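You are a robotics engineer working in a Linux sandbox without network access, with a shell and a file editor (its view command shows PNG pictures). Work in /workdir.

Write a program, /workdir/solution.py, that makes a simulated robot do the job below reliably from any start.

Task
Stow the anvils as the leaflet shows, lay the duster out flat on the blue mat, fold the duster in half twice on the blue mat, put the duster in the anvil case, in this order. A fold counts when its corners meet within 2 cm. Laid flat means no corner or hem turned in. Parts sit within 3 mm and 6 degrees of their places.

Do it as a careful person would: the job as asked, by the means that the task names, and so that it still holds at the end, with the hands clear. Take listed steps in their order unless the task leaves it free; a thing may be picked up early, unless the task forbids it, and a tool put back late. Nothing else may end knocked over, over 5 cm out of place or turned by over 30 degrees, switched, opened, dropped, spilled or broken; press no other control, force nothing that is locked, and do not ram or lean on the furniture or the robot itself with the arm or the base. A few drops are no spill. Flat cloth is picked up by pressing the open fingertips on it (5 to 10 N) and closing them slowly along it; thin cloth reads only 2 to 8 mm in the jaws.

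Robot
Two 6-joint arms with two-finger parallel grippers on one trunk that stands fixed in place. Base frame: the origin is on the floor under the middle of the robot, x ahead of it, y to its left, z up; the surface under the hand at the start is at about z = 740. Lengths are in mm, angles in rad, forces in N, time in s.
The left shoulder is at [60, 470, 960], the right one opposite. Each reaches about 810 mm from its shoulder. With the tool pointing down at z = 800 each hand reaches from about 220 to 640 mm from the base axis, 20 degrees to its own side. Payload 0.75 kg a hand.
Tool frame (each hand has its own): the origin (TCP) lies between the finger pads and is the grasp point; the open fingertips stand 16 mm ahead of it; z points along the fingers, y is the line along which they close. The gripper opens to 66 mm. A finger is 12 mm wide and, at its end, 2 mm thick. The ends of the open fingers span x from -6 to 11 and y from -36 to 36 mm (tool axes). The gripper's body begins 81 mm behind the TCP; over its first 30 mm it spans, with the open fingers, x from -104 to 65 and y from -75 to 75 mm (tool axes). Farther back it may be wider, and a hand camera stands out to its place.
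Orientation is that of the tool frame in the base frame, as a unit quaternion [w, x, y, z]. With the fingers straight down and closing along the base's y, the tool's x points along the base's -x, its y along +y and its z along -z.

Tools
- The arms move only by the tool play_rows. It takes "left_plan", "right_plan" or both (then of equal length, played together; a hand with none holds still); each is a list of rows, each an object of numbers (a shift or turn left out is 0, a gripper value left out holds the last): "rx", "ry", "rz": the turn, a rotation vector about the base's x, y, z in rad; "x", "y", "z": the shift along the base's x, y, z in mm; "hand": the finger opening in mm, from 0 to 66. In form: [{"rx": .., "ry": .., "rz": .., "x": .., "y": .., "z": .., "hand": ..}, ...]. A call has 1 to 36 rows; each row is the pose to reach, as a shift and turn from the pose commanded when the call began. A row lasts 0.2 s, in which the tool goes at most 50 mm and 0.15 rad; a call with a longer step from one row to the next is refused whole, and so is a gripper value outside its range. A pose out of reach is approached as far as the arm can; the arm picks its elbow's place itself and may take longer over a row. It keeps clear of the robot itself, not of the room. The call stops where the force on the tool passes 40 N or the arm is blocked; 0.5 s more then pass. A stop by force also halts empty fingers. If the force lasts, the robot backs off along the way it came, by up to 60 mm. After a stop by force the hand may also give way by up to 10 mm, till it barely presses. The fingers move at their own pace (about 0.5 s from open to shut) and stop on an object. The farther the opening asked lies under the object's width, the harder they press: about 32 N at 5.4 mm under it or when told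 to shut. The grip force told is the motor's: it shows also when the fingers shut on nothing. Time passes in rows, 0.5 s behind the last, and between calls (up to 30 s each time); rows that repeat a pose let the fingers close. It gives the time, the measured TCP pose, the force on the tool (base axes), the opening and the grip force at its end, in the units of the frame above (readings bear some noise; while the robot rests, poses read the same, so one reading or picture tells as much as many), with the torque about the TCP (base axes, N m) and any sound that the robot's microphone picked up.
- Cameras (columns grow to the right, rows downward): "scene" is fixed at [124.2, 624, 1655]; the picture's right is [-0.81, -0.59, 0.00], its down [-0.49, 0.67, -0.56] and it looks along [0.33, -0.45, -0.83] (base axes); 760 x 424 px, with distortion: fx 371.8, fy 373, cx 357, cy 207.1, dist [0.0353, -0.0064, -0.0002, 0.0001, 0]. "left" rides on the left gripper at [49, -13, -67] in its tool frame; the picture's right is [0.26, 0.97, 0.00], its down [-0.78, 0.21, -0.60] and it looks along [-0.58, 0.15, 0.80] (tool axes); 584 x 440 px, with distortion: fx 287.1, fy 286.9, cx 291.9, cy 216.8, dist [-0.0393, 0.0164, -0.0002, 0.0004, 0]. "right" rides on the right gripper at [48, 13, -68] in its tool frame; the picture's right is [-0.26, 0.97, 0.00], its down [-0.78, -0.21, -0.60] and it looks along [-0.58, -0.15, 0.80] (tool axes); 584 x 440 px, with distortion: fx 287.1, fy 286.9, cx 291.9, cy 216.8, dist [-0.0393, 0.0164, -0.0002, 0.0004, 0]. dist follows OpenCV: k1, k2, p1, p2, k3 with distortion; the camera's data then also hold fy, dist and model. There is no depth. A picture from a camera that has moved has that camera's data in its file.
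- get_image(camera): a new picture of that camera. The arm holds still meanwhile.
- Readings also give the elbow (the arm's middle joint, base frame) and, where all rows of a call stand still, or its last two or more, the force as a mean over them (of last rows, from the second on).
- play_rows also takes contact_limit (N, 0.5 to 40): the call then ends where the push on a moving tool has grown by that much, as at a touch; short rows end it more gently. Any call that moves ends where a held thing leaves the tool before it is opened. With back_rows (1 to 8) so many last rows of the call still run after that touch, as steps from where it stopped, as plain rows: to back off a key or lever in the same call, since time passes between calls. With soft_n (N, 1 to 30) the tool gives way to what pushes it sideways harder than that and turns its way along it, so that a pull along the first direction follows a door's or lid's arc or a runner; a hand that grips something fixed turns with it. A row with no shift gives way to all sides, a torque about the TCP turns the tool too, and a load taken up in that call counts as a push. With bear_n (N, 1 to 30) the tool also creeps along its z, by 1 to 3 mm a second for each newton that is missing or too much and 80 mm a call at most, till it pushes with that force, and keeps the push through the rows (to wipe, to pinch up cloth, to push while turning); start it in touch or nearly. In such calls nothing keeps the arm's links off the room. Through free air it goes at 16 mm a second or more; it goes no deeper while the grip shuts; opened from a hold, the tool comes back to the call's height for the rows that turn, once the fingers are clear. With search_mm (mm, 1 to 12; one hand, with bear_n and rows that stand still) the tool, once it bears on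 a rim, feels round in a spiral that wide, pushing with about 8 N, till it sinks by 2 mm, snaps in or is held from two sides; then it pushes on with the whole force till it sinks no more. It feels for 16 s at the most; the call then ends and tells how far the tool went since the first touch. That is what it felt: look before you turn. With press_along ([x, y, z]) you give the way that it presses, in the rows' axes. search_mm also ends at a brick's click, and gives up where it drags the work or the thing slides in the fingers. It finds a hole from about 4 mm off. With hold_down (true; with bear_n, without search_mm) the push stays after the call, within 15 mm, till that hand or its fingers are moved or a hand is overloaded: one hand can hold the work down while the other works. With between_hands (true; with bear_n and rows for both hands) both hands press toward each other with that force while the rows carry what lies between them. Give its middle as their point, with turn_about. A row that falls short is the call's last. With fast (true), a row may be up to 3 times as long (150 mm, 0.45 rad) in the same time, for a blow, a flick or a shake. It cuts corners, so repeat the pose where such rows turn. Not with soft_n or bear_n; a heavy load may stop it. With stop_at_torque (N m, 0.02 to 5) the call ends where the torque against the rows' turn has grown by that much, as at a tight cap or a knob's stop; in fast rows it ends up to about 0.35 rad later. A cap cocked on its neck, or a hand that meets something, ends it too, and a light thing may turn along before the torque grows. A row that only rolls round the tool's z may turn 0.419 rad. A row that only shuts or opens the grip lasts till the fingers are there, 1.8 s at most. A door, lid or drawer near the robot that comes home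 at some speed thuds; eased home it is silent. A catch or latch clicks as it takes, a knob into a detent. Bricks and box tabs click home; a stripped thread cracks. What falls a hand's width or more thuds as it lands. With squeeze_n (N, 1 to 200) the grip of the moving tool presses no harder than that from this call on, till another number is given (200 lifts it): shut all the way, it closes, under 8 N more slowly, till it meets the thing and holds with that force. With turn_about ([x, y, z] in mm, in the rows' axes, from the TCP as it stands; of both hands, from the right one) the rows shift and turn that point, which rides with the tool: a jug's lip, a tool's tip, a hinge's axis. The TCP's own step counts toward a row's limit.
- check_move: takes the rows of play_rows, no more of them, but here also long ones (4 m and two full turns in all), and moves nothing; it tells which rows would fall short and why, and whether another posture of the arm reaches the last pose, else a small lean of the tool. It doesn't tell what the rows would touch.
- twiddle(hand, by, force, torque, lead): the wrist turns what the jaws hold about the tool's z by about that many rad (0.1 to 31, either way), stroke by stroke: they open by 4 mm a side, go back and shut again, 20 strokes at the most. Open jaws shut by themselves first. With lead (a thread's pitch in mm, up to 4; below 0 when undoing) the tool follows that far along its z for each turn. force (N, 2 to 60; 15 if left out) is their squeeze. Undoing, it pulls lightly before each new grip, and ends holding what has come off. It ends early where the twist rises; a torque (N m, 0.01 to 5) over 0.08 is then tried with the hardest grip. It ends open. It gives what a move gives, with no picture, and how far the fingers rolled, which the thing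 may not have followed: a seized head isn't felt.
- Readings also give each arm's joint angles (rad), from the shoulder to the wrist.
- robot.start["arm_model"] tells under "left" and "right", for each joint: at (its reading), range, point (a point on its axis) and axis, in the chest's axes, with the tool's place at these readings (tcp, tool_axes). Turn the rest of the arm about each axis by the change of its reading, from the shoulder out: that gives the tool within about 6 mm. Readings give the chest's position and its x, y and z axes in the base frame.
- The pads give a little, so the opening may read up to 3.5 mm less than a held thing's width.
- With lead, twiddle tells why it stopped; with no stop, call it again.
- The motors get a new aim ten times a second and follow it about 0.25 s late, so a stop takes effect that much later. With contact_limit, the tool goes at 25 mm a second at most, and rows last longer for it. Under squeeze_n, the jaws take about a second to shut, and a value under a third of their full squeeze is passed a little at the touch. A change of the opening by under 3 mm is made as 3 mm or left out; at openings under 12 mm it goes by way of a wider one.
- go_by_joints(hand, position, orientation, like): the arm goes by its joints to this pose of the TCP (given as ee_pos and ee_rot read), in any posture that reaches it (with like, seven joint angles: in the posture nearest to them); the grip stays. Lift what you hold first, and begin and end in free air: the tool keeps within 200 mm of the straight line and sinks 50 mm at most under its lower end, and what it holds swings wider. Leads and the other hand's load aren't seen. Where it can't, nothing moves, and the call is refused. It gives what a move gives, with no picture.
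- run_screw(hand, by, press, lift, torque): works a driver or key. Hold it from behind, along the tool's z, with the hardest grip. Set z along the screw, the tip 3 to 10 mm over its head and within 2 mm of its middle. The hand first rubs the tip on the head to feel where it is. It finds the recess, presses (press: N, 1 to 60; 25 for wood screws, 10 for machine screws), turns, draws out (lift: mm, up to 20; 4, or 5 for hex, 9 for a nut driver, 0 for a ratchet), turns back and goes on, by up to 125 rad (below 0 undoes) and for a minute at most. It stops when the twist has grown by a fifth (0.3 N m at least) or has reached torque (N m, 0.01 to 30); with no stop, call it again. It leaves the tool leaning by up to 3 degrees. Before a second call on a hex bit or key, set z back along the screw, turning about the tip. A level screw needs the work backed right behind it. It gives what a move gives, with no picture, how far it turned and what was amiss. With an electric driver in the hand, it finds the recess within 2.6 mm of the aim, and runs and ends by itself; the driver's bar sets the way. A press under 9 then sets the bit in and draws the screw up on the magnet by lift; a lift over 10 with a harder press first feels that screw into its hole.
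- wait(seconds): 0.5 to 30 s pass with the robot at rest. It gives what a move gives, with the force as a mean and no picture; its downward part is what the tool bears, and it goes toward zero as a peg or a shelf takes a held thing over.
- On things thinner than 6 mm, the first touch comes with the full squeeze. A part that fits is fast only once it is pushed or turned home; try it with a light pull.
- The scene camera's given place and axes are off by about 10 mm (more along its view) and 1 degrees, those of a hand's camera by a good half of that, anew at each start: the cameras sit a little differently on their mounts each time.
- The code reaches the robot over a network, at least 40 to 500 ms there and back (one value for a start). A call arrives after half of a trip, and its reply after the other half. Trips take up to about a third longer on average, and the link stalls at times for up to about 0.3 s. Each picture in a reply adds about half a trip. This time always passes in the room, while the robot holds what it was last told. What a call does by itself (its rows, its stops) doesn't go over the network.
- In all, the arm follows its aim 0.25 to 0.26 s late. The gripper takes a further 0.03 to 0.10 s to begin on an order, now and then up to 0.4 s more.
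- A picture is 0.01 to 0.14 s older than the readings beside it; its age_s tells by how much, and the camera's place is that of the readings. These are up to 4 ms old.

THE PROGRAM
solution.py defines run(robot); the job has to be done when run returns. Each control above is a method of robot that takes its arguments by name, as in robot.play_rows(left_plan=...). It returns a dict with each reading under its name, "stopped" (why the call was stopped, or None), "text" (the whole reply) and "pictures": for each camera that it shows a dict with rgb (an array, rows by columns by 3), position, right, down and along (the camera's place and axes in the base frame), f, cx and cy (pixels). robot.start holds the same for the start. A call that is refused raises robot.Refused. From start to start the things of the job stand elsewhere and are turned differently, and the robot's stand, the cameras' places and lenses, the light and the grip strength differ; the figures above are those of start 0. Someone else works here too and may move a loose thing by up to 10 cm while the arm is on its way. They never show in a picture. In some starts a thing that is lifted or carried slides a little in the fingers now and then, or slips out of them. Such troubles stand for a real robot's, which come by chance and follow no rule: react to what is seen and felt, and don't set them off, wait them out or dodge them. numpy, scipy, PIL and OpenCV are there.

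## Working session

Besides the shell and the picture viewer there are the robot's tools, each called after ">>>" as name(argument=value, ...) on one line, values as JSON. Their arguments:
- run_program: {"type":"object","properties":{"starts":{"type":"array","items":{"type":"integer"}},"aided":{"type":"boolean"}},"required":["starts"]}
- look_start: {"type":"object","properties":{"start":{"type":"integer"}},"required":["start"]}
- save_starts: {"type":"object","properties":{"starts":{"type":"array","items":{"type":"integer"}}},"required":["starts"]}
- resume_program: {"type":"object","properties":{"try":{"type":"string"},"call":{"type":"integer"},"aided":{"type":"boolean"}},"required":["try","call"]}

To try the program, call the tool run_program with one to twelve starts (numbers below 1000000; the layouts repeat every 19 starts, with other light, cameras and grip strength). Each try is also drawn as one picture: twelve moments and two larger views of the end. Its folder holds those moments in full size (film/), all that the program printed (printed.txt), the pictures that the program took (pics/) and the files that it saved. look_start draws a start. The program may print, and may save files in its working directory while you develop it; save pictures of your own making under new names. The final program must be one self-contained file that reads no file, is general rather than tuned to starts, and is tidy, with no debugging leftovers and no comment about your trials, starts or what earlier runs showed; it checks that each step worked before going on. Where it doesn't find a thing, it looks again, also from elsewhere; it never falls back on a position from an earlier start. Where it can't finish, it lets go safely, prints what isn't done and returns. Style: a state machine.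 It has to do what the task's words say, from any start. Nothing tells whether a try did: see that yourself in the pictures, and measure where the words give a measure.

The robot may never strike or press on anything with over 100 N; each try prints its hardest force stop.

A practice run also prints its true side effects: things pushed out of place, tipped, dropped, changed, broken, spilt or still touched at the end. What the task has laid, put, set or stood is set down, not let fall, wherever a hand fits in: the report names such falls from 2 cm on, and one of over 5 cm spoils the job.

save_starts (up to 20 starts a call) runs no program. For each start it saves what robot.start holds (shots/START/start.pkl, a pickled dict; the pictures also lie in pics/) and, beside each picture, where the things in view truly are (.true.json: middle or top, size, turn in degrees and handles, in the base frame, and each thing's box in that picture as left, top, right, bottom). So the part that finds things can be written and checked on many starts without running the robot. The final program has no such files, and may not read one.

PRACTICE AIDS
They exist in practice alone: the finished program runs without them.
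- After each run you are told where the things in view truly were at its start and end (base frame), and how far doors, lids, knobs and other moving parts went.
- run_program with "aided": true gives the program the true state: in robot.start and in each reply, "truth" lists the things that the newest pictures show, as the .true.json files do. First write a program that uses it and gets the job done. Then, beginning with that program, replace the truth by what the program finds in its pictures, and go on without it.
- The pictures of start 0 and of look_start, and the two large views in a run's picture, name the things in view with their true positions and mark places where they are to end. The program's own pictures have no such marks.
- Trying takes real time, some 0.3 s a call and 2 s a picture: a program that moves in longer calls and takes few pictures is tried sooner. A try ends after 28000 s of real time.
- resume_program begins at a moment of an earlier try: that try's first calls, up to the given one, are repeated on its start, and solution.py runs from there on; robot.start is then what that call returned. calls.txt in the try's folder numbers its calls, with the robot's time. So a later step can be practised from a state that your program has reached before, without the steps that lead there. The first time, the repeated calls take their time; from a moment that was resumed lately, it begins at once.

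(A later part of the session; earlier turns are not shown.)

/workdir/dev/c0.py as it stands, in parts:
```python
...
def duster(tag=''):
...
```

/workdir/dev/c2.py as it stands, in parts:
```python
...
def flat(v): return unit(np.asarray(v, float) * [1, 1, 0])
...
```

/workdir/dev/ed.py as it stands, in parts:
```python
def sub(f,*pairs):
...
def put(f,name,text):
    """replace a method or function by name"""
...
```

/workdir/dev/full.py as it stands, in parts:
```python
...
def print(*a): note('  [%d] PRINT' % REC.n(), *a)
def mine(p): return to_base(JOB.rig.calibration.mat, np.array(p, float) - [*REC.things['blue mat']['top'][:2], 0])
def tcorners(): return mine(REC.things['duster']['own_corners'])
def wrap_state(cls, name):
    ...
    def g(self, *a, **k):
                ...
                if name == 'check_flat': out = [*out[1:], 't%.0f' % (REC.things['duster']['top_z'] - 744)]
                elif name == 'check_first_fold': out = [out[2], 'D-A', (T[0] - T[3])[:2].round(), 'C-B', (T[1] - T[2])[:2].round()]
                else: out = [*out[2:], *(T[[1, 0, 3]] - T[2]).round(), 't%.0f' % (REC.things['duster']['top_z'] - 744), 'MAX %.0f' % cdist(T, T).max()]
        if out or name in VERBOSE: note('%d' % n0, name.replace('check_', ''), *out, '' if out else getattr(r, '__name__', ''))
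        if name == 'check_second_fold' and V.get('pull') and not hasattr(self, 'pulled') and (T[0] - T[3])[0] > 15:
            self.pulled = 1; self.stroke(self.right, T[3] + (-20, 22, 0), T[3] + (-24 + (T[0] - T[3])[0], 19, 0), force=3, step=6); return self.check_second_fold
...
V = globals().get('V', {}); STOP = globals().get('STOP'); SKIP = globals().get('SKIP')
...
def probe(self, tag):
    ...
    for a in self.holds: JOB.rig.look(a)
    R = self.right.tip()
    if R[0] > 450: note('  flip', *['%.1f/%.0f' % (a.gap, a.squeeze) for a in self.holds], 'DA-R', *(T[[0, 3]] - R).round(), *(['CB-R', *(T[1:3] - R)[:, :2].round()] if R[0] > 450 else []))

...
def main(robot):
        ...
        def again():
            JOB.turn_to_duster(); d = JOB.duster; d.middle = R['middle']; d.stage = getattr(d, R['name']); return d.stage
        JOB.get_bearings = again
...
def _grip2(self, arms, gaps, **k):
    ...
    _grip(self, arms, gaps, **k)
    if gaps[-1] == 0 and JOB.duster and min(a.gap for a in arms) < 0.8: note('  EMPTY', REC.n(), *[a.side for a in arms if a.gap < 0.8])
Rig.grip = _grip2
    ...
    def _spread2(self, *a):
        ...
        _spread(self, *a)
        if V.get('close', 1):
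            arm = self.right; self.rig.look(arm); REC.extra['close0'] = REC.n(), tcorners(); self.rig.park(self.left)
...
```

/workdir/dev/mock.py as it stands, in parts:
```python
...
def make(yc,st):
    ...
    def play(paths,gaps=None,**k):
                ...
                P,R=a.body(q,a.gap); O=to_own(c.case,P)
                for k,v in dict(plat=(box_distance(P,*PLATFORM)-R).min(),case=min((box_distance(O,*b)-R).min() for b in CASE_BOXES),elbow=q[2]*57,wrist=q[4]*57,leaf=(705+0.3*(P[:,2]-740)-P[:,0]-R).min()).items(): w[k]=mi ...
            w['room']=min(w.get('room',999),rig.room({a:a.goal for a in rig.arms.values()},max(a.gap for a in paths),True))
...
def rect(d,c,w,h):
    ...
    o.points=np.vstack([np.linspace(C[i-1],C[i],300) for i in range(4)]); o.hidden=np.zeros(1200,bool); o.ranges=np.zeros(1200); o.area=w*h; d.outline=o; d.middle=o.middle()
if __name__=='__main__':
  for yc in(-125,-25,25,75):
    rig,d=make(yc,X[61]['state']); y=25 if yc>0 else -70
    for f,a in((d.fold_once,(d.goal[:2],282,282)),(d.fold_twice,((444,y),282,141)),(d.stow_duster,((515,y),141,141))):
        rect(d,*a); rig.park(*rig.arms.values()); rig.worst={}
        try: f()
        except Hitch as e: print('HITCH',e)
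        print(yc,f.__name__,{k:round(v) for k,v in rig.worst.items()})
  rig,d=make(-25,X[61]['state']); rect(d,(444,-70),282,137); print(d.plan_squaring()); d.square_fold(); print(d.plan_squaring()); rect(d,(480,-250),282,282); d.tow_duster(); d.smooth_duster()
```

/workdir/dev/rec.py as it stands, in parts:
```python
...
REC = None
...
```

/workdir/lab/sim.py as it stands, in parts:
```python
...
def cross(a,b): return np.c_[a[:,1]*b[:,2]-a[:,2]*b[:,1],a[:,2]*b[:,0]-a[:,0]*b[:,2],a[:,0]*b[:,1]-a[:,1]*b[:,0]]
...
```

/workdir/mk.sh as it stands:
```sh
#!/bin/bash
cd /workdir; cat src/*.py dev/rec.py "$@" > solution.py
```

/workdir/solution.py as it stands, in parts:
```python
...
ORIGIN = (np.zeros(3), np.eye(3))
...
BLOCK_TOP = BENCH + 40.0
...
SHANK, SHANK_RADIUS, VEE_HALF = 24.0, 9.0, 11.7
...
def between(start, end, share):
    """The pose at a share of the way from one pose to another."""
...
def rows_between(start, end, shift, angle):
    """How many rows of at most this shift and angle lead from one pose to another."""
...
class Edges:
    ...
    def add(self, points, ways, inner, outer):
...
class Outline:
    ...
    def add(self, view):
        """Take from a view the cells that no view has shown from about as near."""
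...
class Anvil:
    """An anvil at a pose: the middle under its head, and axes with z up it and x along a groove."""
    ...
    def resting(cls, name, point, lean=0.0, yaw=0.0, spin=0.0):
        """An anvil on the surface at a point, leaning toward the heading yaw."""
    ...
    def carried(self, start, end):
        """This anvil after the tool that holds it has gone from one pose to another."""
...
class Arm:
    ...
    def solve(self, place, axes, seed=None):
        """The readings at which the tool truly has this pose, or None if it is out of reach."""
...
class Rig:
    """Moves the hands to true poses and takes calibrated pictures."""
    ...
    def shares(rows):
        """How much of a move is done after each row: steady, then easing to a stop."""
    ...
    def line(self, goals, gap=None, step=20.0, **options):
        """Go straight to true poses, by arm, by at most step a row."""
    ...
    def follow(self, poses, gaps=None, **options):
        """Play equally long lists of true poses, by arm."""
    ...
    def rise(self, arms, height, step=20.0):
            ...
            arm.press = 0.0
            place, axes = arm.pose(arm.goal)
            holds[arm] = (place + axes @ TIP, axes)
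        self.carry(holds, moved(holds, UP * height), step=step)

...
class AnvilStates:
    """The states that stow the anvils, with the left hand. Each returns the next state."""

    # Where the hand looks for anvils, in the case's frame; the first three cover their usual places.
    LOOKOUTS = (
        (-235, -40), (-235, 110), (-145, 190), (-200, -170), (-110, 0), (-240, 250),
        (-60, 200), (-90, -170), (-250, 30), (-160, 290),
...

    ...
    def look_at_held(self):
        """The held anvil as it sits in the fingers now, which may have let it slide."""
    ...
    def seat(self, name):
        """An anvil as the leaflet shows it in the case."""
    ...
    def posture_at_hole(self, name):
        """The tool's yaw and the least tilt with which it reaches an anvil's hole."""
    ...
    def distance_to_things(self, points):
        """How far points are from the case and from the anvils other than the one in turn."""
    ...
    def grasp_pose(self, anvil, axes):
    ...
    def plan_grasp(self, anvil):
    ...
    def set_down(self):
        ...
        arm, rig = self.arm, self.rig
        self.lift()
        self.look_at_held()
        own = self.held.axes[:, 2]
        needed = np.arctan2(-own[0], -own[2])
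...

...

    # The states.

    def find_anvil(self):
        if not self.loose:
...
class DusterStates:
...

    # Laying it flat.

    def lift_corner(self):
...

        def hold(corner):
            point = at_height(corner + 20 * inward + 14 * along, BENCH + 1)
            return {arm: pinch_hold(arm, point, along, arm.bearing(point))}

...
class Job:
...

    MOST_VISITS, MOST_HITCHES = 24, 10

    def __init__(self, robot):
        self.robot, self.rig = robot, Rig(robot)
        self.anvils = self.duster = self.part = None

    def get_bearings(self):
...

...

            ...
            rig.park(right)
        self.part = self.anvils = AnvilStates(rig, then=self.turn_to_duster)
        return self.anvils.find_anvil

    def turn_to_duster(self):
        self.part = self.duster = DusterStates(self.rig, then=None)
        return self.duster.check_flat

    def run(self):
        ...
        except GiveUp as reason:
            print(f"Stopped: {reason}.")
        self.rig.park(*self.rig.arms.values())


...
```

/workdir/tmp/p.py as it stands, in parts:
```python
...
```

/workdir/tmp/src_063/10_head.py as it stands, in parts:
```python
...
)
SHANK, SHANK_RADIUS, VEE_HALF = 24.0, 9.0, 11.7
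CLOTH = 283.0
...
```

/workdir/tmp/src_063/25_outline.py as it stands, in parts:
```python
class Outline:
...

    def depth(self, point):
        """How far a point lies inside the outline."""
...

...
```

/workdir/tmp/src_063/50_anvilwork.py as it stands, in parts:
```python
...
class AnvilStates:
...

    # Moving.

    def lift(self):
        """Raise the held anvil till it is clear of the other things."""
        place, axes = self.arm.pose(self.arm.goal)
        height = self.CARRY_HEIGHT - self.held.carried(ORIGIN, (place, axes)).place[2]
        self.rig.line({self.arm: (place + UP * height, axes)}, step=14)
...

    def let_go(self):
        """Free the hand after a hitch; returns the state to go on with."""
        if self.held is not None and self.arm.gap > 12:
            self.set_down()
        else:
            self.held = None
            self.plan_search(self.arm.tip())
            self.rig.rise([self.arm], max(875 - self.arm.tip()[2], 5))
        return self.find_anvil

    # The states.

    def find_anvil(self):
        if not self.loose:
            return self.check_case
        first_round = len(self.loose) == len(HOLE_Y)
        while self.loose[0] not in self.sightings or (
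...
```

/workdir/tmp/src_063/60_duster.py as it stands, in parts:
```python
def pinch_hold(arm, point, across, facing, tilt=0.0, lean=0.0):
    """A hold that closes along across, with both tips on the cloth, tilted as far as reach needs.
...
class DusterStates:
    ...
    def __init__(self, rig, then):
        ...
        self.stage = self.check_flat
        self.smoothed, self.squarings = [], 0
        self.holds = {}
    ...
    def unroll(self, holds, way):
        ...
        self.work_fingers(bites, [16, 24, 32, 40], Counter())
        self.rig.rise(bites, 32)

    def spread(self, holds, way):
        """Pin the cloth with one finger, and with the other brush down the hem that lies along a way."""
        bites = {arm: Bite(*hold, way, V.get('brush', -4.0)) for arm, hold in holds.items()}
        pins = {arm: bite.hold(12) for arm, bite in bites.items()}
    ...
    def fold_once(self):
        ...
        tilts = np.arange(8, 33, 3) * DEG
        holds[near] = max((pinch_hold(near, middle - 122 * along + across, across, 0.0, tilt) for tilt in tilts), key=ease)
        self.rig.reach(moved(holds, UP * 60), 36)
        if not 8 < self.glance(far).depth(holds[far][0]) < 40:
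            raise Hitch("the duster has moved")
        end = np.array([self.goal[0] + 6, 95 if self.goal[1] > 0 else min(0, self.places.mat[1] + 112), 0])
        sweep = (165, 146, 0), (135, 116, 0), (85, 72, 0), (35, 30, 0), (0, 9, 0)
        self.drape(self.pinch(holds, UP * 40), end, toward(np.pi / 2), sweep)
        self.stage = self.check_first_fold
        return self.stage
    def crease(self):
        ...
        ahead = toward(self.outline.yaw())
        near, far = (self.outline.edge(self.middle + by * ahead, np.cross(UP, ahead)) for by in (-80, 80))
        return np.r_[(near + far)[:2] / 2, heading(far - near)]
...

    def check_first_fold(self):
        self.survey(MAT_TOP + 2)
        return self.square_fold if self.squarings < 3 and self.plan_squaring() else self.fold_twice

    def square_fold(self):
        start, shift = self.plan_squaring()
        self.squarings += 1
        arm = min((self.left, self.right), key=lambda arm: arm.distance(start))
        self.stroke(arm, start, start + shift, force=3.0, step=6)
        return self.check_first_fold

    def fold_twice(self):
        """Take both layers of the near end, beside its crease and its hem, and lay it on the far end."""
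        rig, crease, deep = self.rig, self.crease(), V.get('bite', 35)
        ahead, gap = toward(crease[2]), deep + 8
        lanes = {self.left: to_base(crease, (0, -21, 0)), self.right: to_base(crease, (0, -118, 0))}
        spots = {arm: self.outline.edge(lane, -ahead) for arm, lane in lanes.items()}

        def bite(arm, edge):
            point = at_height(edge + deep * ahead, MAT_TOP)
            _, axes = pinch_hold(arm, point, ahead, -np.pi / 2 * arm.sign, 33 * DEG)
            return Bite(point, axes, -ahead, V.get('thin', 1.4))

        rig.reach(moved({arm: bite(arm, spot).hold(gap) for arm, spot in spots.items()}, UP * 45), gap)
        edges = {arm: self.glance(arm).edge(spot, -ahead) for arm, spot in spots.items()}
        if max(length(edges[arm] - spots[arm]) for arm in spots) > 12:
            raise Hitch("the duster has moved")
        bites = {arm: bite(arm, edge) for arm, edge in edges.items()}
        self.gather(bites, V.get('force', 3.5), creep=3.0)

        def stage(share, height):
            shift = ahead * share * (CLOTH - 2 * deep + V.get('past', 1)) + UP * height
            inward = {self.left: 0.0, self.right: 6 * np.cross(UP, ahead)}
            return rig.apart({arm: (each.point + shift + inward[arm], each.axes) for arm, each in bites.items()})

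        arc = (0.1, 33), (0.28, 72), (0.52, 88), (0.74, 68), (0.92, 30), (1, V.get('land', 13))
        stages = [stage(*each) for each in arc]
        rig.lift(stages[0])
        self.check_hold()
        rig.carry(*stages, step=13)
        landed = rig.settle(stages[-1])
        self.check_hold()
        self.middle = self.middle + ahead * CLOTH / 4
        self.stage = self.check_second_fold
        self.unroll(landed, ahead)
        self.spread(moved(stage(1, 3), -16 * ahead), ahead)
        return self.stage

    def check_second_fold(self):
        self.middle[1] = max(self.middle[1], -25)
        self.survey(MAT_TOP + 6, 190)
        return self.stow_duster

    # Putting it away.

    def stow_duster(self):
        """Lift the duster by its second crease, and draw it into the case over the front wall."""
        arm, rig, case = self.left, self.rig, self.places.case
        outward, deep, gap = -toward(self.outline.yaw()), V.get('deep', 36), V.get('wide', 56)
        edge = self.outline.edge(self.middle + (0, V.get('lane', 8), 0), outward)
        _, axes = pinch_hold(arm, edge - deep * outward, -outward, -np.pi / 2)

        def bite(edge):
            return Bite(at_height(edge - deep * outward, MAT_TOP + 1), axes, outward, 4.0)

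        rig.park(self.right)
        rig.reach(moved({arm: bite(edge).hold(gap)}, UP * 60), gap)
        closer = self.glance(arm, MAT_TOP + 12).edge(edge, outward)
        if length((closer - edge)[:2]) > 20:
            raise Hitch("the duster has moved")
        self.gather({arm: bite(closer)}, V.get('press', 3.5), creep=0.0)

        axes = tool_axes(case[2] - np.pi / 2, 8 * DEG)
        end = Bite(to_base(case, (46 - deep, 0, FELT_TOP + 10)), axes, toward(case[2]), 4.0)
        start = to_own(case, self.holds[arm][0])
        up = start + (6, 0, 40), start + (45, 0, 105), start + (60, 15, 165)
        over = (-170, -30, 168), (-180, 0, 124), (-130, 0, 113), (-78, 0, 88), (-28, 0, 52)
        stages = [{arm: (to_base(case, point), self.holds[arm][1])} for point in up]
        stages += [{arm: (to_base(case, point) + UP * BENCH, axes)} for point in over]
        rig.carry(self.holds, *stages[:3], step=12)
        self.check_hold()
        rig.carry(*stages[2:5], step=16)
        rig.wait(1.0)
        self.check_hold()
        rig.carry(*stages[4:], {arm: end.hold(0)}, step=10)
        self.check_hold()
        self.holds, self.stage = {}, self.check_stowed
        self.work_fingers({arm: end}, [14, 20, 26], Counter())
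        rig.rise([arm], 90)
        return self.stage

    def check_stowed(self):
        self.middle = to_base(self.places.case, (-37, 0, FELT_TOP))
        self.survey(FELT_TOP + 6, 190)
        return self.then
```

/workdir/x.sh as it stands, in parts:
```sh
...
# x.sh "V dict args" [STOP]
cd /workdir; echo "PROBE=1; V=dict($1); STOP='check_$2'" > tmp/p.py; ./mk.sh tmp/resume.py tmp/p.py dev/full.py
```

```bash
cd /workdir; cat > tmp/e.py <<'EOF'
import sys; sys.path.insert(0,'dev')
from ed import *
put('60','pinch_hold','''
def pinch_hold(arm, point, across, facing, tilt=0.0):
    """A hold that closes along across, with both tips on the cloth, tilted as far as reach needs.

    Of the two ways to turn the hand it takes the one nearer to the heading facing.
    """
    yaw = facing + wrap(heading(across) + np.pi / 2 - facing, np.pi)
    options = [(each, 0.0) for each in np.arange(tilt, 34 * DEG, DEG)]
    options += [(34 * DEG, share) for share in np.linspace(0, 1, 21)]
    for each, share in options:
        axes = tool_axes(yaw + share * wrap(arm.bearing(point) - yaw), each)
        if arm.spare(point, axes) > 0:
            break
    return point, axes
''')
sub('60','''        holds[near] = max((pinch_hold(near, middle - 122 * along + across, across, 0.0, tilt) for tilt in tilts), key=ease)
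''','''        point = middle - 122 * along - across
        holds[near] = max((pinch_hold(near, point, across, 0.0, tilt) for tilt in tilts), key=ease)
''',
'''        end = np.array([self.goal[0] + 6, 95 if self.goal[1] > 0 else min(0, self.places.mat[1] + 112), 0])
        sweep = (165, 146, 0), (135, 116, 0), (85, 72, 0), (35, 30, 0), (0, 9, 0)
        self.drape(self.pinch(holds, UP * 40), end, toward(np.pi / 2), sweep)
''','''        y = min(V.get('end', -60) * (self.goal[1] < 0), self.places.mat[1] + 30)
        self.stage = self.check_first_fold
        self.drape(self.pinch(holds, UP * 40), np.array([self.goal[0] + 6, y, 0]), toward(-np.pi / 2))
''','''toward(-np.pi / 2))
        self.stage = self.check_first_fold
        return self.stage''','''toward(-np.pi / 2))
        self.squared = False
        return self.stage''',
'self.smoothed, self.squarings = [], 0','self.smoothed, self.squared = [], False')
put('60','drape','''
    def drape(self, start, end, way):
        """Lift the held line till both halves hang, and sweep it along a way down to a point."""
        first, second = (point for point, _ in start.values())
        swing = turn(UP * wrap(heading(way) + np.pi / 2 - heading(first - second), np.pi))

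        def stage(back, height):
            shift = at_height(end, MAT_TOP + height) - way * back - swing @ (first + second) / 2
            return self.rig.apart({arm: (swing @ start[arm][0] + shift, swing @ start[arm][1]) for arm in start})

        stages = [stage(*each) for each in ((165, 146), (135, 116), (85, 72), (35, 30), (0, 9))]
        self.rig.carry(start, self.rig.apart(moved(start, UP * (MAT_TOP + 140 - first[2]))), stages[0])
        self.rig.wait(1.0)
        self.check_hold()
        self.rig.carry(*stages, step=12)
        self.middle = at_height(end - way * CLOTH / 4, MAT_TOP)
        self.release()
''')
put('60','let_go','''
    def let_go(self):
        """Lay back what is held after a hitch; returns the state to go on with."""
        holds, self.holds = self.holds, {}
        with suppress(Hitch):
            if any(arm.gap > 0.8 and arm.tip()[2] > MAT_TOP + 8 for arm in holds):
                now = {arm: (arm.tip(), arm.pose()[1]) for arm in holds}
                clear = moved(now, UP * max(WALL_TOP + 14 - min(arm.tip()[2] for arm in holds), 0))
                self.rig.carry(now, clear, moved(holds, UP * 48), moved(holds, UP * 8), step=12)
        with suppress(Hitch):
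            self.rig.grip(holds, [40])
        for arm in sorted((self.left, self.right), key=lambda arm: -arm.tip()[0]):
            if arm.tip()[2] < WALL_TOP + 20:
                self.rig.rise([arm], 60)
        return self.stage
''')
sub('60','''        near, far = (self.outline.edge(self.middle + by * ahead, np.cross(UP, ahead)) for by in (-80, 80))''',
'''        near, far = (self.outline.edge(self.middle + by * ahead, np.cross(ahead, UP)) for by in (-80, 80))''')
put('60','plan_squaring','')
put('60','check_first_fold','''
    def check_first_fold(self):
        self.survey(MAT_TOP + 2)
        if self.outline.area > 0.8 * CLOTH**2:
            self.stage = self.check_flat
            return self.stage
        if not self.outline.fits(CLOTH, CLOTH / 2):
            raise GiveUp("the first fold has gone wrong")
        return self.fold_twice if self.squared else self.square_fold
''')
put('60','square_fold','''
    def square_fold(self):
        """Slide the top layer's far end toward the crease: a fresh crease leaves it overhanging and askew."""
        crease = self.crease()
        points = to_own(crease, self.outline.points)
        askew = np.ptp(points[points[:, 1] > 75, 0]) - CLOTH + 2
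        start, end = to_base(crease, [(100, 40, 0), (100, 40 - np.clip(3.2 + 0.6 * askew, 4, 16), 0)])
        self.squared = True
        arm = min((self.left, self.right), key=lambda arm: arm.distance(start))
        self.stroke(arm, start, end, force=3.0, step=6)
        return self.check_first_fold
''')
put('60','fold_twice','''
    def fold_twice(self):
        """Take both layers of the near end, beside its crease and its hem, and lay it on the far end."""
        rig, crease, deep, gap = self.rig, self.crease(), 35, 43
        ahead, side = toward(crease[2]), toward(crease[2] + np.pi / 2)
        lanes = {self.right: to_base(crease, (0, 21, 0)), self.left: to_base(crease, (0, 118, 0))}
        spots = {arm: self.outline.edge(lane, -ahead) for arm, lane in lanes.items()}

        def hold(arm, point):
            return pinch_hold(arm, point, ahead, -np.pi / 2 * arm.sign, 33 * DEG)

        def bite(arm, edge):
            return Bite(*hold(arm, at_height(edge + deep * ahead, MAT_TOP)), -ahead, 1.4)

        rig.reach(moved({arm: bite(arm, spot).hold(gap) for arm, spot in spots.items()}, UP * 45), gap)
        edges = {arm: self.glance(arm).edge(spot, -ahead) for arm, spot in spots.items()}
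        if max(length(edges[arm] - spots[arm]) for arm in spots) > 12:
            raise Hitch("the duster has moved")
        bites = {arm: bite(arm, edge) for arm, edge in edges.items()}
        self.gather(bites, V.get('force', 3.8), creep=2.5)

        travel = (CLOTH - 2 * deep + V.get('past', -3)) * ahead + 3 * side
        # A hand that has to lean out lays the hem down farther from its shoulder.
        lacking = max(-self.left.spare(bites[self.left].point + travel, bites[self.left].axes), 0)
        travel = travel + V.get('lack', 0.3) * min(lacking, 25) * (side - ahead)

        def stage(share, height):
            shifts = {self.right: share * travel + UP * height, self.left: share * travel + UP * height - 6 * side}
            return rig.apart({arm: (each.point + shifts[arm], each.axes) for arm, each in bites.items()})

        stages = [stage(*each) for each in ((0.1, 33), (0.28, 72), (0.52, 88), (0.74, 68), (0.92, 30), (1, 13))]
        rig.lift(stages[0])
        self.check_hold()
        rig.carry(*stages, step=13)
        landed = rig.settle(stages[-1])
        self.check_hold()
        self.middle = self.middle + ahead * CLOTH / 4
        self.stage = self.check_second_fold
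        self.unroll(landed, ahead)
        pins = moved(stage(1, 3), -16 * ahead)
        self.spread(pins | {self.left: (pins[self.left][0], hold(self.left, pins[self.left][0] + 30 * ahead)[1])}, ahead)
        return self.stage
''')
put('60','check_second_fold','''
    def check_second_fold(self):
        self.middle[1] = max(self.middle[1], -25)
        self.survey(MAT_TOP + 6, 190)
        if self.outline.area > 0.42 * CLOTH**2:
            self.stage = self.check_first_fold
            return self.stage
        if not self.outline.fits(CLOTH / 2, CLOTH / 2):
            raise GiveUp("the second fold has gone wrong")
        self.stage = self.check_stowed
        return self.stow_duster
''')
put('60','stow_duster','''
    def stow_duster(self):
        """Take all four layers by their open left edge, and draw the duster over the case's wall."""
        arm, rig, case = self.left, self.rig, self.places.case
        ahead, deep, gap = toward(self.outline.yaw()), V.get('deep', 40), V.get('wide', 50)
        outward = np.cross(UP, ahead)
        edge = self.outline.edge(self.middle + V.get('lane', 4) * ahead, outward)
        _, axes = pinch_hold(arm, edge - (deep - 10) * outward, -outward, 0.0)
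        inner, outer = self.places.surface(edge + np.outer([-deep - 25, gap - deep + 5], outward))
        if abs(inner - outer) > 3 or to_own(case, edge)[1] > 70:
            raise GiveUp("the duster is caught on the case's wall")

        def bite(edge):
            return Bite(at_height(edge - deep * outward, inner + 1), axes, outward, V.get('thick', 4.0))

        rig.park(self.right)
        rig.reach(moved({arm: bite(edge).hold(gap)}, UP * 60), gap)
        closer = self.glance(arm, inner + 6).edge(edge, outward)
        if length(closer - edge) > 15:
            raise Hitch("the duster has moved")
        self.gather({arm: bite(closer)}, V.get('press', 3.8), creep=V.get('creep', 1.0))

        axes = tool_axes(case[2], 12 * DEG)
        start, over = to_own(case, closer)[1] - deep, WALL_TOP + 14
        path = [(min(start + 35, -125), over), (-60, over), (-5, WALL_TOP), (76 - deep, FELT_TOP + 10)]
        bites = [Bite(to_base(case, (-33, y, z)), axes, outward, 4.0) for y, z in path if y > start]
        stages = [self.holds, moved(self.holds, UP * 20 + 6 * outward), *({arm: each.hold(0)} for each in bites)]
        for leg in (stages[:2], stages[1:]):
            rig.carry(*leg, step=12)
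            self.check_hold()
        self.middle = to_base(case, (-37, 0, FELT_TOP))
        self.holds = {}
        self.work_fingers({arm: bites[-1]}, [14, 22, 30, 38], Counter())
        rig.rise([arm], 90)
        return self.stage
''')
put('60','check_stowed','''
    def check_stowed(self):
        self.survey(FELT_TOP + 6, 190)
        if not self.outline.fits(CLOTH / 2, CLOTH / 2):
            raise GiveUp("the duster has come unfolded")
        inside = box_distance(to_own(self.places.case, self.outline.points), *TRAY).max() < 5
        return self.then if inside else self.stow_duster
''')
sub('60',"V.get('brush', -4.0)","V.get('brush', -3.0)")
sub('10','SHANK, SHANK_RADIUS','TRAY = ((CASE_WALL - CASE_BACK, CASE_WALL - CASE_HALF, 0), (BLOCK_FRONT, CASE_HALF - CASE_WALL, WALL_TOP))\nSHANK, SHANK_RADIUS')
sub('25','''    def depth(self''','''    def fits(self, long, short):
        """Whether the outline is about a rectangle with these sides."""
        sides = sorted(cv2.minAreaRect(np.float32(self.points[:, :2]))[1])
        return np.allclose(sides, (short, long), atol=35) and 0.88 < self.area / (long * short) < 1.16

    def depth(self''')
sub('dev/full.py',"def tcorners(): return mine(REC.things['duster']['own_corners'])","def tcorners(): return mine(REC.things['duster']['own_corners'])[::-1] * (1, -1, 1)",
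"R = self.right.tip()","R = self.left.tip() * (1, -1, 1)","V.get('close', 1)","V.get('close', 0)")
s=open('dev/mock.py').read(); s=s[:s.index("if __name__")]+'''if __name__=='__main__':
  for yc in(-125,-25,25,75):
    rig,d=make(yc,X[61]['state']); y=min(-60*(yc<0),yc+30)+70
    for f,a in((d.fold_once,(d.goal[:2],282,282)),(d.square_fold,((444,y),282,141)),(d.fold_twice,((444,y),282,141)),(d.stow_duster,((515,y),141,141))):
        rect(d,*a); rig.park(*rig.arms.values()); rig.worst={}
        try: f()
        except Hitch as e: print('HITCH',e)
        print(yc,f.__name__,{k:round(v) for k,v in rig.worst.items()})
    print('spare',d.left.spare(np.array([548,y+51,742.]),tool_axes(-np.pi/2,33*DEG)))
'''; open('dev/mock.py','w').write(s)
EOF
python tmp/e.py && python dev/mock.py; sed -n '/^def to_base/,$p' src/10_head.py
```

```text
-125 fold_once {'jump': -9, 'plat': 4, 'case': 95, 'elbow': 36, 'wrist': 37, 'leaf': 110, 'room': 45}
-125 square_fold {'jump': -6, 'plat': 114, 'case': 120, 'elbow': 36, 'wrist': 61, 'leaf': 142, 'room': 285}
-125 fold_twice {'jump': -7, 'plat': 51, 'case': 0, 'elbow': 45, 'wrist': 17, 'leaf': 97, 'room': 26}
-125 stow_duster {'jump': -7, 'plat': 122, 'case': 10, 'elbow': 55, 'wrist': 28, 'leaf': 173, 'room': 260}
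spare -11.381025237836411
-25 fold_once {'jump': -9, 'plat': 14, 'case': 140, 'elbow': 37, 'wrist': 24, 'leaf': 130, 'room': 26}
-25 square_fold {'jump': -5, 'plat': 115, 'case': 180, 'elbow': 36, 'wrist': 52, 'leaf': 152, 'room': 264}
-25 fold_twice {'jump': -9, 'plat': 51, 'case': 31, 'elbow': 45, 'wrist': 17, 'leaf': 99, 'room': 31}
-25 stow_duster {'jump': -7, 'plat': 121, 'case': 10, 'elbow': 52, 'wrist': 27, 'leaf': 147, 'room': 294}
spare 7.363050238659753
25 fold_once {'jump': -8, 'plat': 18, 'case': 123, 'elbow': 37, 'wrist': 38, 'leaf': 130, 'room': 37}
25 square_fold {'jump': -6, 'plat': 112, 'case': 126, 'elbow': 36, 'wrist': 55, 'leaf': 152, 'room': 276}
25 fold_twice {'jump': -7, 'plat': 51, 'case': 27, 'elbow': 38, 'wrist': 19, 'leaf': 94, 'room': 22}
25 stow_duster {'jump': -8, 'plat': 121, 'case': 10, 'elbow': 51, 'wrist': 28, 'leaf': 110, 'room': 350}
spare 35.72769139295531
75 fold_once {'jump': -8, 'plat': 18, 'case': 165, 'elbow': 37, 'wrist': 38, 'leaf': 124, 'room': 41}
75 square_fold {'jump': -6, 'plat': 112, 'case': 175, 'elbow': 36, 'wrist': 55, 'leaf': 152, 'room': 276}
75 fold_twice {'jump': -7, 'plat': 51, 'case': 70, 'elbow': 38, 'wrist': 19, 'leaf': 94, 'room': 22}
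75 stow_duster {'jump': -8, 'plat': 121, 'case': 10, 'elbow': 51, 'wrist': 28, 'leaf': 110, 'room': 350}
spare 35.72769139295531
def to_base(place, points):
    """Points of a thing's own frame in the base frame; place is its x, y and yaw."""
    return np.asarray(points, float) @ turn(UP * place[2]).T + at_height(place, 0)


def to_own(place, points):
    return (np.asarray(points, float) - at_height(place, 0)) @ turn(UP * place[2])
```

```bash
cd /workdir; cat > tmp/e.py <<'EOF'
import sys; sys.path.insert(0,'dev')
from ed import *
sub('60',"y = min(V.get('end', -60) * (self.goal[1] < 0), self.places.mat[1] + 30)","y = min(-65 if self.goal[1] < 0 else -25, self.places.mat[1] - 5)")
sub('dev/mock.py',"y=min(-60*(yc<0),yc+30)+70","y=min(-65 if yc<0 else -25,yc-5)+70","elbow=q[2]*57","anvil=(box_distance(O,(85,-91,0),(115,91,812))-R).min(),rise=-abs(a.pose(q)[1][2,1])*57*(a.tip()[2]<760)*(a.sign>0),elbow=q[2]*57")
EOF
python tmp/e.py && python dev/mock.py
```

```text
-125 fold_once {'jump': -9, 'plat': 4, 'case': 118, 'anvil': 112, 'rise': -7, 'elbow': 36, 'wrist': 47, 'leaf': 110, 'room': 45}
-125 square_fold {'jump': -6, 'plat': 114, 'case': 129, 'anvil': 125, 'rise': 0, 'elbow': 36, 'wrist': 69, 'leaf': 129, 'room': 308}
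-125 fold_twice {'jump': -11, 'plat': 51, 'case': 0, 'anvil': 26, 'rise': -10, 'elbow': 43, 'wrist': 18, 'leaf': 102, 'room': 12}
-125 stow_duster {'jump': -6, 'plat': 119, 'case': 10, 'anvil': 79, 'rise': -13, 'elbow': 52, 'wrist': 27, 'leaf': 173, 'room': 251}
spare -31.562317084923848
-25 fold_once {'jump': -8, 'plat': 14, 'case': 144, 'anvil': 137, 'rise': 0, 'elbow': 37, 'wrist': 27, 'leaf': 129, 'room': 27}
-25 square_fold {'jump': -6, 'plat': 114, 'case': 182, 'anvil': 185, 'rise': 0, 'elbow': 36, 'wrist': 54, 'leaf': 151, 'room': 266}
-25 fold_twice {'jump': -9, 'plat': 51, 'case': 35, 'anvil': 43, 'rise': -10, 'elbow': 45, 'wrist': 17, 'leaf': 98, 'room': 31}
-25 stow_duster {'jump': -7, 'plat': 122, 'case': 10, 'anvil': 79, 'rise': -13, 'elbow': 52, 'wrist': 27, 'leaf': 153, 'room': 288}
spare 4.77878781937045
25 fold_once {'jump': -8, 'plat': 18, 'case': 123, 'anvil': 137, 'rise': -16, 'elbow': 37, 'wrist': 28, 'leaf': 130, 'room': 37}
25 square_fold {'jump': -5, 'plat': 112, 'case': 144, 'anvil': 176, 'rise': -8, 'elbow': 36, 'wrist': 48, 'leaf': 160, 'room': 261}
25 fold_twice {'jump': -9, 'plat': 51, 'case': 47, 'anvil': 56, 'rise': -10, 'elbow': 43, 'wrist': 18, 'leaf': 94, 'room': 22}
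25 stow_duster {'jump': -7, 'plat': 120, 'case': 10, 'anvil': 79, 'rise': -13, 'elbow': 49, 'wrist': 28, 'leaf': 120, 'room': 331}
spare 24.523617471013722
75 fold_once {'jump': -6, 'plat': 18, 'case': 165, 'anvil': 178, 'rise': -17, 'elbow': 36, 'wrist': 28, 'leaf': 124, 'room': 41}
75 square_fold {'jump': -5, 'plat': 112, 'case': 193, 'anvil': 222, 'rise': -8, 'elbow': 36, 'wrist': 48, 'leaf': 160, 'room': 261}
75 fold_twice {'jump': -9, 'plat': 51, 'case': 94, 'anvil': 105, 'rise': -10, 'elbow': 43, 'wrist': 18, 'leaf': 94, 'room': 22}
75 stow_duster {'jump': -7, 'plat': 120, 'case': 10, 'anvil': 79, 'rise': -13, 'elbow': 49, 'wrist': 28, 'leaf': 120, 'room': 331}
spare 24.523617471013722
```

```bash
cd /workdir; cat > tmp/e.py <<'EOF'
import sys; sys.path.insert(0,'dev')
from ed import *
sub('60',"y = min(-65 if self.goal[1] < 0 else -25, self.places.mat[1] - 5)","y = min(-65 if self.goal[1] < 0 else 0, self.places.mat[1] - 22)",
'''        pins = moved(stage(1, 3), -16 * ahead)
        self.spread(pins | {self.left: (pins[self.left][0], hold(self.left, pins[self.left][0] + 30 * ahead)[1])}, ahead)
''','''        self.spread(stage(1, 3)[self.left][0] - 16 * ahead, ahead)
''',
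'''        def hold(arm, point):
            return pinch_hold(arm, point, ahead, -np.pi / 2 * arm.sign, 33 * DEG)

        def bite(arm, edge):
            return Bite(*hold(arm, at_height(edge + deep * ahead, MAT_TOP)), -ahead, 1.4)
''','''        def bite(arm, edge):
            point = at_height(edge + deep * ahead, MAT_TOP)
            return Bite(*pinch_hold(arm, point, ahead, -np.pi / 2 * arm.sign, 33 * DEG), -ahead, 1.4)
''',
"V.get('lack', 0.3) * min(lacking, 25)","V.get('lack', 0.25) * min(lacking, 20)",
'''        arm = min((self.left, self.right), key=lambda arm: arm.distance(start))
        self.stroke(arm, start, end, force=3.0, step=6)''','''        self.stroke(self.nearer_arm(start), start, end, force=3.0, step=6)''',
'''    # Moving.

''','''    # Moving.

    def nearer_arm(self, point):
        return min((self.left, self.right), key=lambda arm: arm.distance(point))

''')
put('60','spread','''
    def spread(self, point, way):
        """Pin the cloth with one finger, and with the other brush down the hem that lies along a way."""
        arm = self.nearer_arm(point)
        bite = Bite(*pinch_hold(arm, point + 24 * way, way, -np.pi / 2 * arm.sign), way, V.get('brush', -3.0))
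        bite.point = point
        self.rig.park(self.left if arm is self.right else self.right)
        self.rig.reach(moved({arm: bite.hold(12)}, UP * 42), 12)
        self.rig.touch({arm: bite.hold(12)}, 3.0)
        self.work_fingers({arm: bite}, [18, 24, 30, 37, 45, 53, 60], {arm: -5.0})
        self.rig.rise([arm], 70)
''')
sub('60','''        bite = Bite(*pinch_hold(arm, point + 24 * way, way, -np.pi / 2 * arm.sign), way, V.get('brush', -3.0))
        bite.point = point
''','''        _, axes = pinch_hold(arm, point + 24 * way, way, -np.pi / 2 * arm.sign)
        bite = Bite(point, axes, way, V.get('brush', -3.0))
''','self.rig.rise(bites, 32)','self.rig.rise(bites, 45)')
sub('dev/mock.py',"y=min(-65 if yc<0 else -25,yc-5)+70","y=min(-65 if yc<0 else 0,yc-22)+70","(-125,-25,25,75)","(-125,-75,-25,25)")
EOF
python tmp/e.py && python dev/mock.py | grep -v square
```

```text
-125 fold_once {'jump': -9, 'plat': 4, 'case': 130, 'anvil': 124, 'rise': -12, 'elbow': 36, 'wrist': 46, 'leaf': 110, 'room': 45}
-125 fold_twice {'jump': -8, 'plat': 51, 'case': 14, 'anvil': 40, 'rise': -12, 'elbow': 38, 'wrist': 19, 'leaf': 107, 'room': 31}
-125 stow_duster {'jump': -6, 'plat': 117, 'case': 10, 'anvil': 79, 'rise': -13, 'elbow': 43, 'wrist': 27, 'leaf': 166, 'room': 255}
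spare -41.84158218703499
-75 fold_once {'jump': -9, 'plat': 14, 'case': 131, 'anvil': 124, 'rise': -2, 'elbow': 36, 'wrist': 38, 'leaf': 124, 'room': 28}
-75 fold_twice {'jump': -6, 'plat': 51, 'case': 16, 'anvil': 33, 'rise': -10, 'elbow': 45, 'wrist': 17, 'leaf': 104, 'room': 31}
-75 stow_duster {'jump': -7, 'plat': 121, 'case': 10, 'anvil': 79, 'rise': -13, 'elbow': 55, 'wrist': 27, 'leaf': 173, 'room': 258}
spare -12.496877711915886
-25 fold_once {'jump': -8, 'plat': 14, 'case': 144, 'anvil': 137, 'rise': 0, 'elbow': 37, 'wrist': 27, 'leaf': 129, 'room': 27}
-25 fold_twice {'jump': -7, 'plat': 51, 'case': 36, 'anvil': 43, 'rise': -10, 'elbow': 45, 'wrist': 17, 'leaf': 97, 'room': 31}
-25 stow_duster {'jump': -7, 'plat': 122, 'case': 10, 'anvil': 79, 'rise': -13, 'elbow': 52, 'wrist': 27, 'leaf': 153, 'room': 288}
spare 4.77878781937045
25 fold_once {'jump': -8, 'plat': 18, 'case': 123, 'anvil': 125, 'rise': -11, 'elbow': 37, 'wrist': 38, 'leaf': 130, 'room': 37}
25 fold_twice {'jump': -7, 'plat': 51, 'case': 33, 'anvil': 33, 'rise': -10, 'elbow': 37, 'wrist': 19, 'leaf': 100, 'room': 30}
25 stow_duster {'jump': -8, 'plat': 121, 'case': 10, 'anvil': 78, 'rise': -13, 'elbow': 51, 'wrist': 28, 'leaf': 110, 'room': 350}
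spare 35.72769139295531
```

```bash
cd /workdir; cat > tmp/e.py <<'EOF'
import sys; sys.path.insert(0,'dev')
from ed import *
sub('60','corner + 20 * inward + 14 * along','corner + 20 * inward')
sub('50','''    # Moving.

''','''    def plan_carry(self, end):
        """Poses on the way to a last one, with the held anvil no higher than things in its way need."""
        start = self.arm.pose(self.arm.goal)
        poses = [between(start, end, share) for share in np.r_[0, Rig.shares(rows_between(start, end, 20, 0.08))]]
        places = np.array([self.held.carried(ORIGIN, pose).place for pose in poses])
        parts, radii = np.outer([9 - SHANK, 8, 30], UP), np.r_[12, np.add([6, 14], self.held.shape.radius)]
        all_seen = set(self.loose[1:]) <= set(self.sightings)

        def lowest(place):
            for z in np.arange(places[0, 2] + 14, self.CARRY_HEIGHT, 5):
                if all_seen and (self.distance_to_things(at_height(place, z) + parts) - radii).min() > 11:
                    return z
            return self.CARRY_HEIGHT

        heights = np.maximum.accumulate(ndimage.maximum_filter1d([lowest(place) for place in places], 3))
        return [(place + UP * rise, axes) for (place, axes), rise in zip(poses, heights - places[:, 2])]

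    # Moving.

''','''        self.lift()
        rig.line(over_hole(self.CARRY_HEIGHT - BLOCK_TOP), step=25)
''','''        path = self.plan_carry(over_hole(SHANK + 13)[arm])
        self.lift(path[0])
        rig.follow({arm: path[1:]})
''','''        self.lift()
        self.look_at_held()''','''        place, axes = arm.pose(arm.goal)
        self.lift((place + UP * (self.CARRY_HEIGHT - self.held.carried(ORIGIN, (place, axes)).place[2]), axes))
        self.look_at_held()''')
put('50','lift','''
    def lift(self, pose):
        self.rig.line({self.arm: pose}, step=14)
        if self.arm.gap < 12:
            raise Hitch("the anvil has left the fingers")
''')
sub('50','''    # The states.

''','''    def undone(self):
        return [f"stowing the {name} anvil" for name in self.loose] + list(DusterStates.STEPS)

    # The states.

''')
sub('60','''    # Laying it flat.
''','''    def undone(self):
        stages = self.check_flat, self.check_first_fold, self.check_second_fold, self.check_stowed
        return self.STEPS[stages.index(self.stage) :]

    # Laying it flat.
''','''Each returns the next state."""

''','''Each returns the next state."""

    STEPS = "laying the duster flat", "the first fold", "the second fold", "putting the duster in the case"

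''')
sub('70','MOST_VISITS, MOST_HITCHES = 24, 10','MOST_VISITS, MOST_HITCHES = 40, 12','self.anvils = self.duster = self.part = None','self.part = None',
'''        self.part = self.anvils = AnvilStates(rig, then=self.turn_to_duster)
        return self.anvils.find_anvil''','''        self.part = AnvilStates(rig, then=self.turn_to_duster)
        return self.part.find_anvil''','''        self.part = self.duster = DusterStates(self.rig, then=None)
        return self.duster.check_flat''','''        self.part = DusterStates(self.rig, then=None)
        return self.part.check_flat''',
'''            print(f"Stopped: {reason}.")
        self.rig.park(*self.rig.arms.values())
''','''            self.give_up(reason)
        for arm in self.rig.arms.values():
            with suppress(Hitch, self.robot.Refused):
                self.rig.park(arm)

    def give_up(self, reason):
        undone = self.part.undone() if self.part else ["stowing the anvils", *DusterStates.STEPS]
        print(f"Stopped: {reason}. Not done: {', '.join(undone)}.")
        if self.part:
            with suppress(GiveUp, Hitch, self.robot.Refused):
                self.part.let_go()
''')
sub('dev/full.py','JOB.duster;','JOB.part;','and JOB.duster and','and isinstance(JOB.part, DusterStates) and')
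EOF
python tmp/e.py
cat > final.sh <<'EOF'
#!/bin/bash
# clean build: no dev harness, defaults inlined
cd /workdir; cat src/*.py | sed -E "s/V\.get\('[a-z]+', ([-0-9.]+)\)/\1/g; s/\+ -([0-9])/- \1/g" > solution.py; python -c "import solution"; grep -n "V\.get" solution.py; python -m pyflakes solution.py 2>/dev/null
EOF
chmod +x final.sh; ./final.sh; awk 'length>110' solution.py | wc -l
cat > tmp/t.py <<'EOF'
import sys; sys.path.insert(0,'dev')
from mock import *
rig,d=make(-25,X[61]['state']); a=AnvilStates(rig,None)
P={'flat':(375,476),'vee':(310,388),'ball':(336,327),'spot':(309,252)}
for n in list(a.loose): a.sightings[n]=Anvil.resting(n,np.array([*P[n],740.]),0.0)
for n in list(a.loose):
    k=a.sightings.pop(n); axes,gap=a.plan_grasp(k); pose=a.grasp_pose(k,axes); a.arm.goal=a.arm.joints=a.arm.solve(*pose); a.held=k.carried(pose,ORIGIN)
    ax=tool_axes(*a.posture_at_hole(n)); path=a.plan_carry((a.seat(n).place+UP*37-ax@a.held.place,ax))
    print(n,[tuple((a.held.carried(ORIGIN,p).place-(0,0,764))[[0,2]].round().astype(int).tolist()) for p in path]); rig.follow({a.arm:path}); a.loose.remove(n)
print(a.undone(), d.undone())
EOF
python tmp/t.py; echo "SKIP=1; PROBE=1; LATE=270; V=dict()" > tmp/p.py; ./mk.sh tmp/p.py dev/full.py
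```

```text
6
flat [(375, 14), (393, 14), (411, 14), (428, 14), (446, 14), (464, 24), (482, 34), (500, 44), (517, 49), (535, 54), (553, 54), (571, 54), (589, 54), (606, 54), (618, 54), (623, 54), (625, 54)]
vee [(310, 14), (328, 14), (347, 39), (365, 54), (384, 54), (402, 54), (421, 54), (439, 54), (458, 54), (476, 54), (495, 54), (513, 54), (532, 54), (550, 54), (569, 54), (587, 54), (606, 54), (618, 54), (623, 54), (625, 54)]
ball [(336, 14), (355, 49), (374, 54), (394, 54), (413, 54), (432, 54), (451, 54), (470, 54), (490, 54), (509, 54), (528, 54), (547, 54), (566, 54), (586, 54), (605, 54), (617, 54), (623, 54), (625, 54)]
spot [(309, 14), (328, 14), (346, 34), (365, 54), (383, 54), (402, 54), (420, 54), (439, 54), (457, 54), (476, 54), (494, 54), (513, 54), (531, 54), (550, 54), (568, 54), (587, 54), (606, 54), (618, 54), (623, 54), (625, 54)]
['laying the duster flat', 'the first fold', 'the second fold', 'putting the duster in the case'] ('laying the duster flat', 'the first fold', 'the second fold', 'putting the duster in the case')
```

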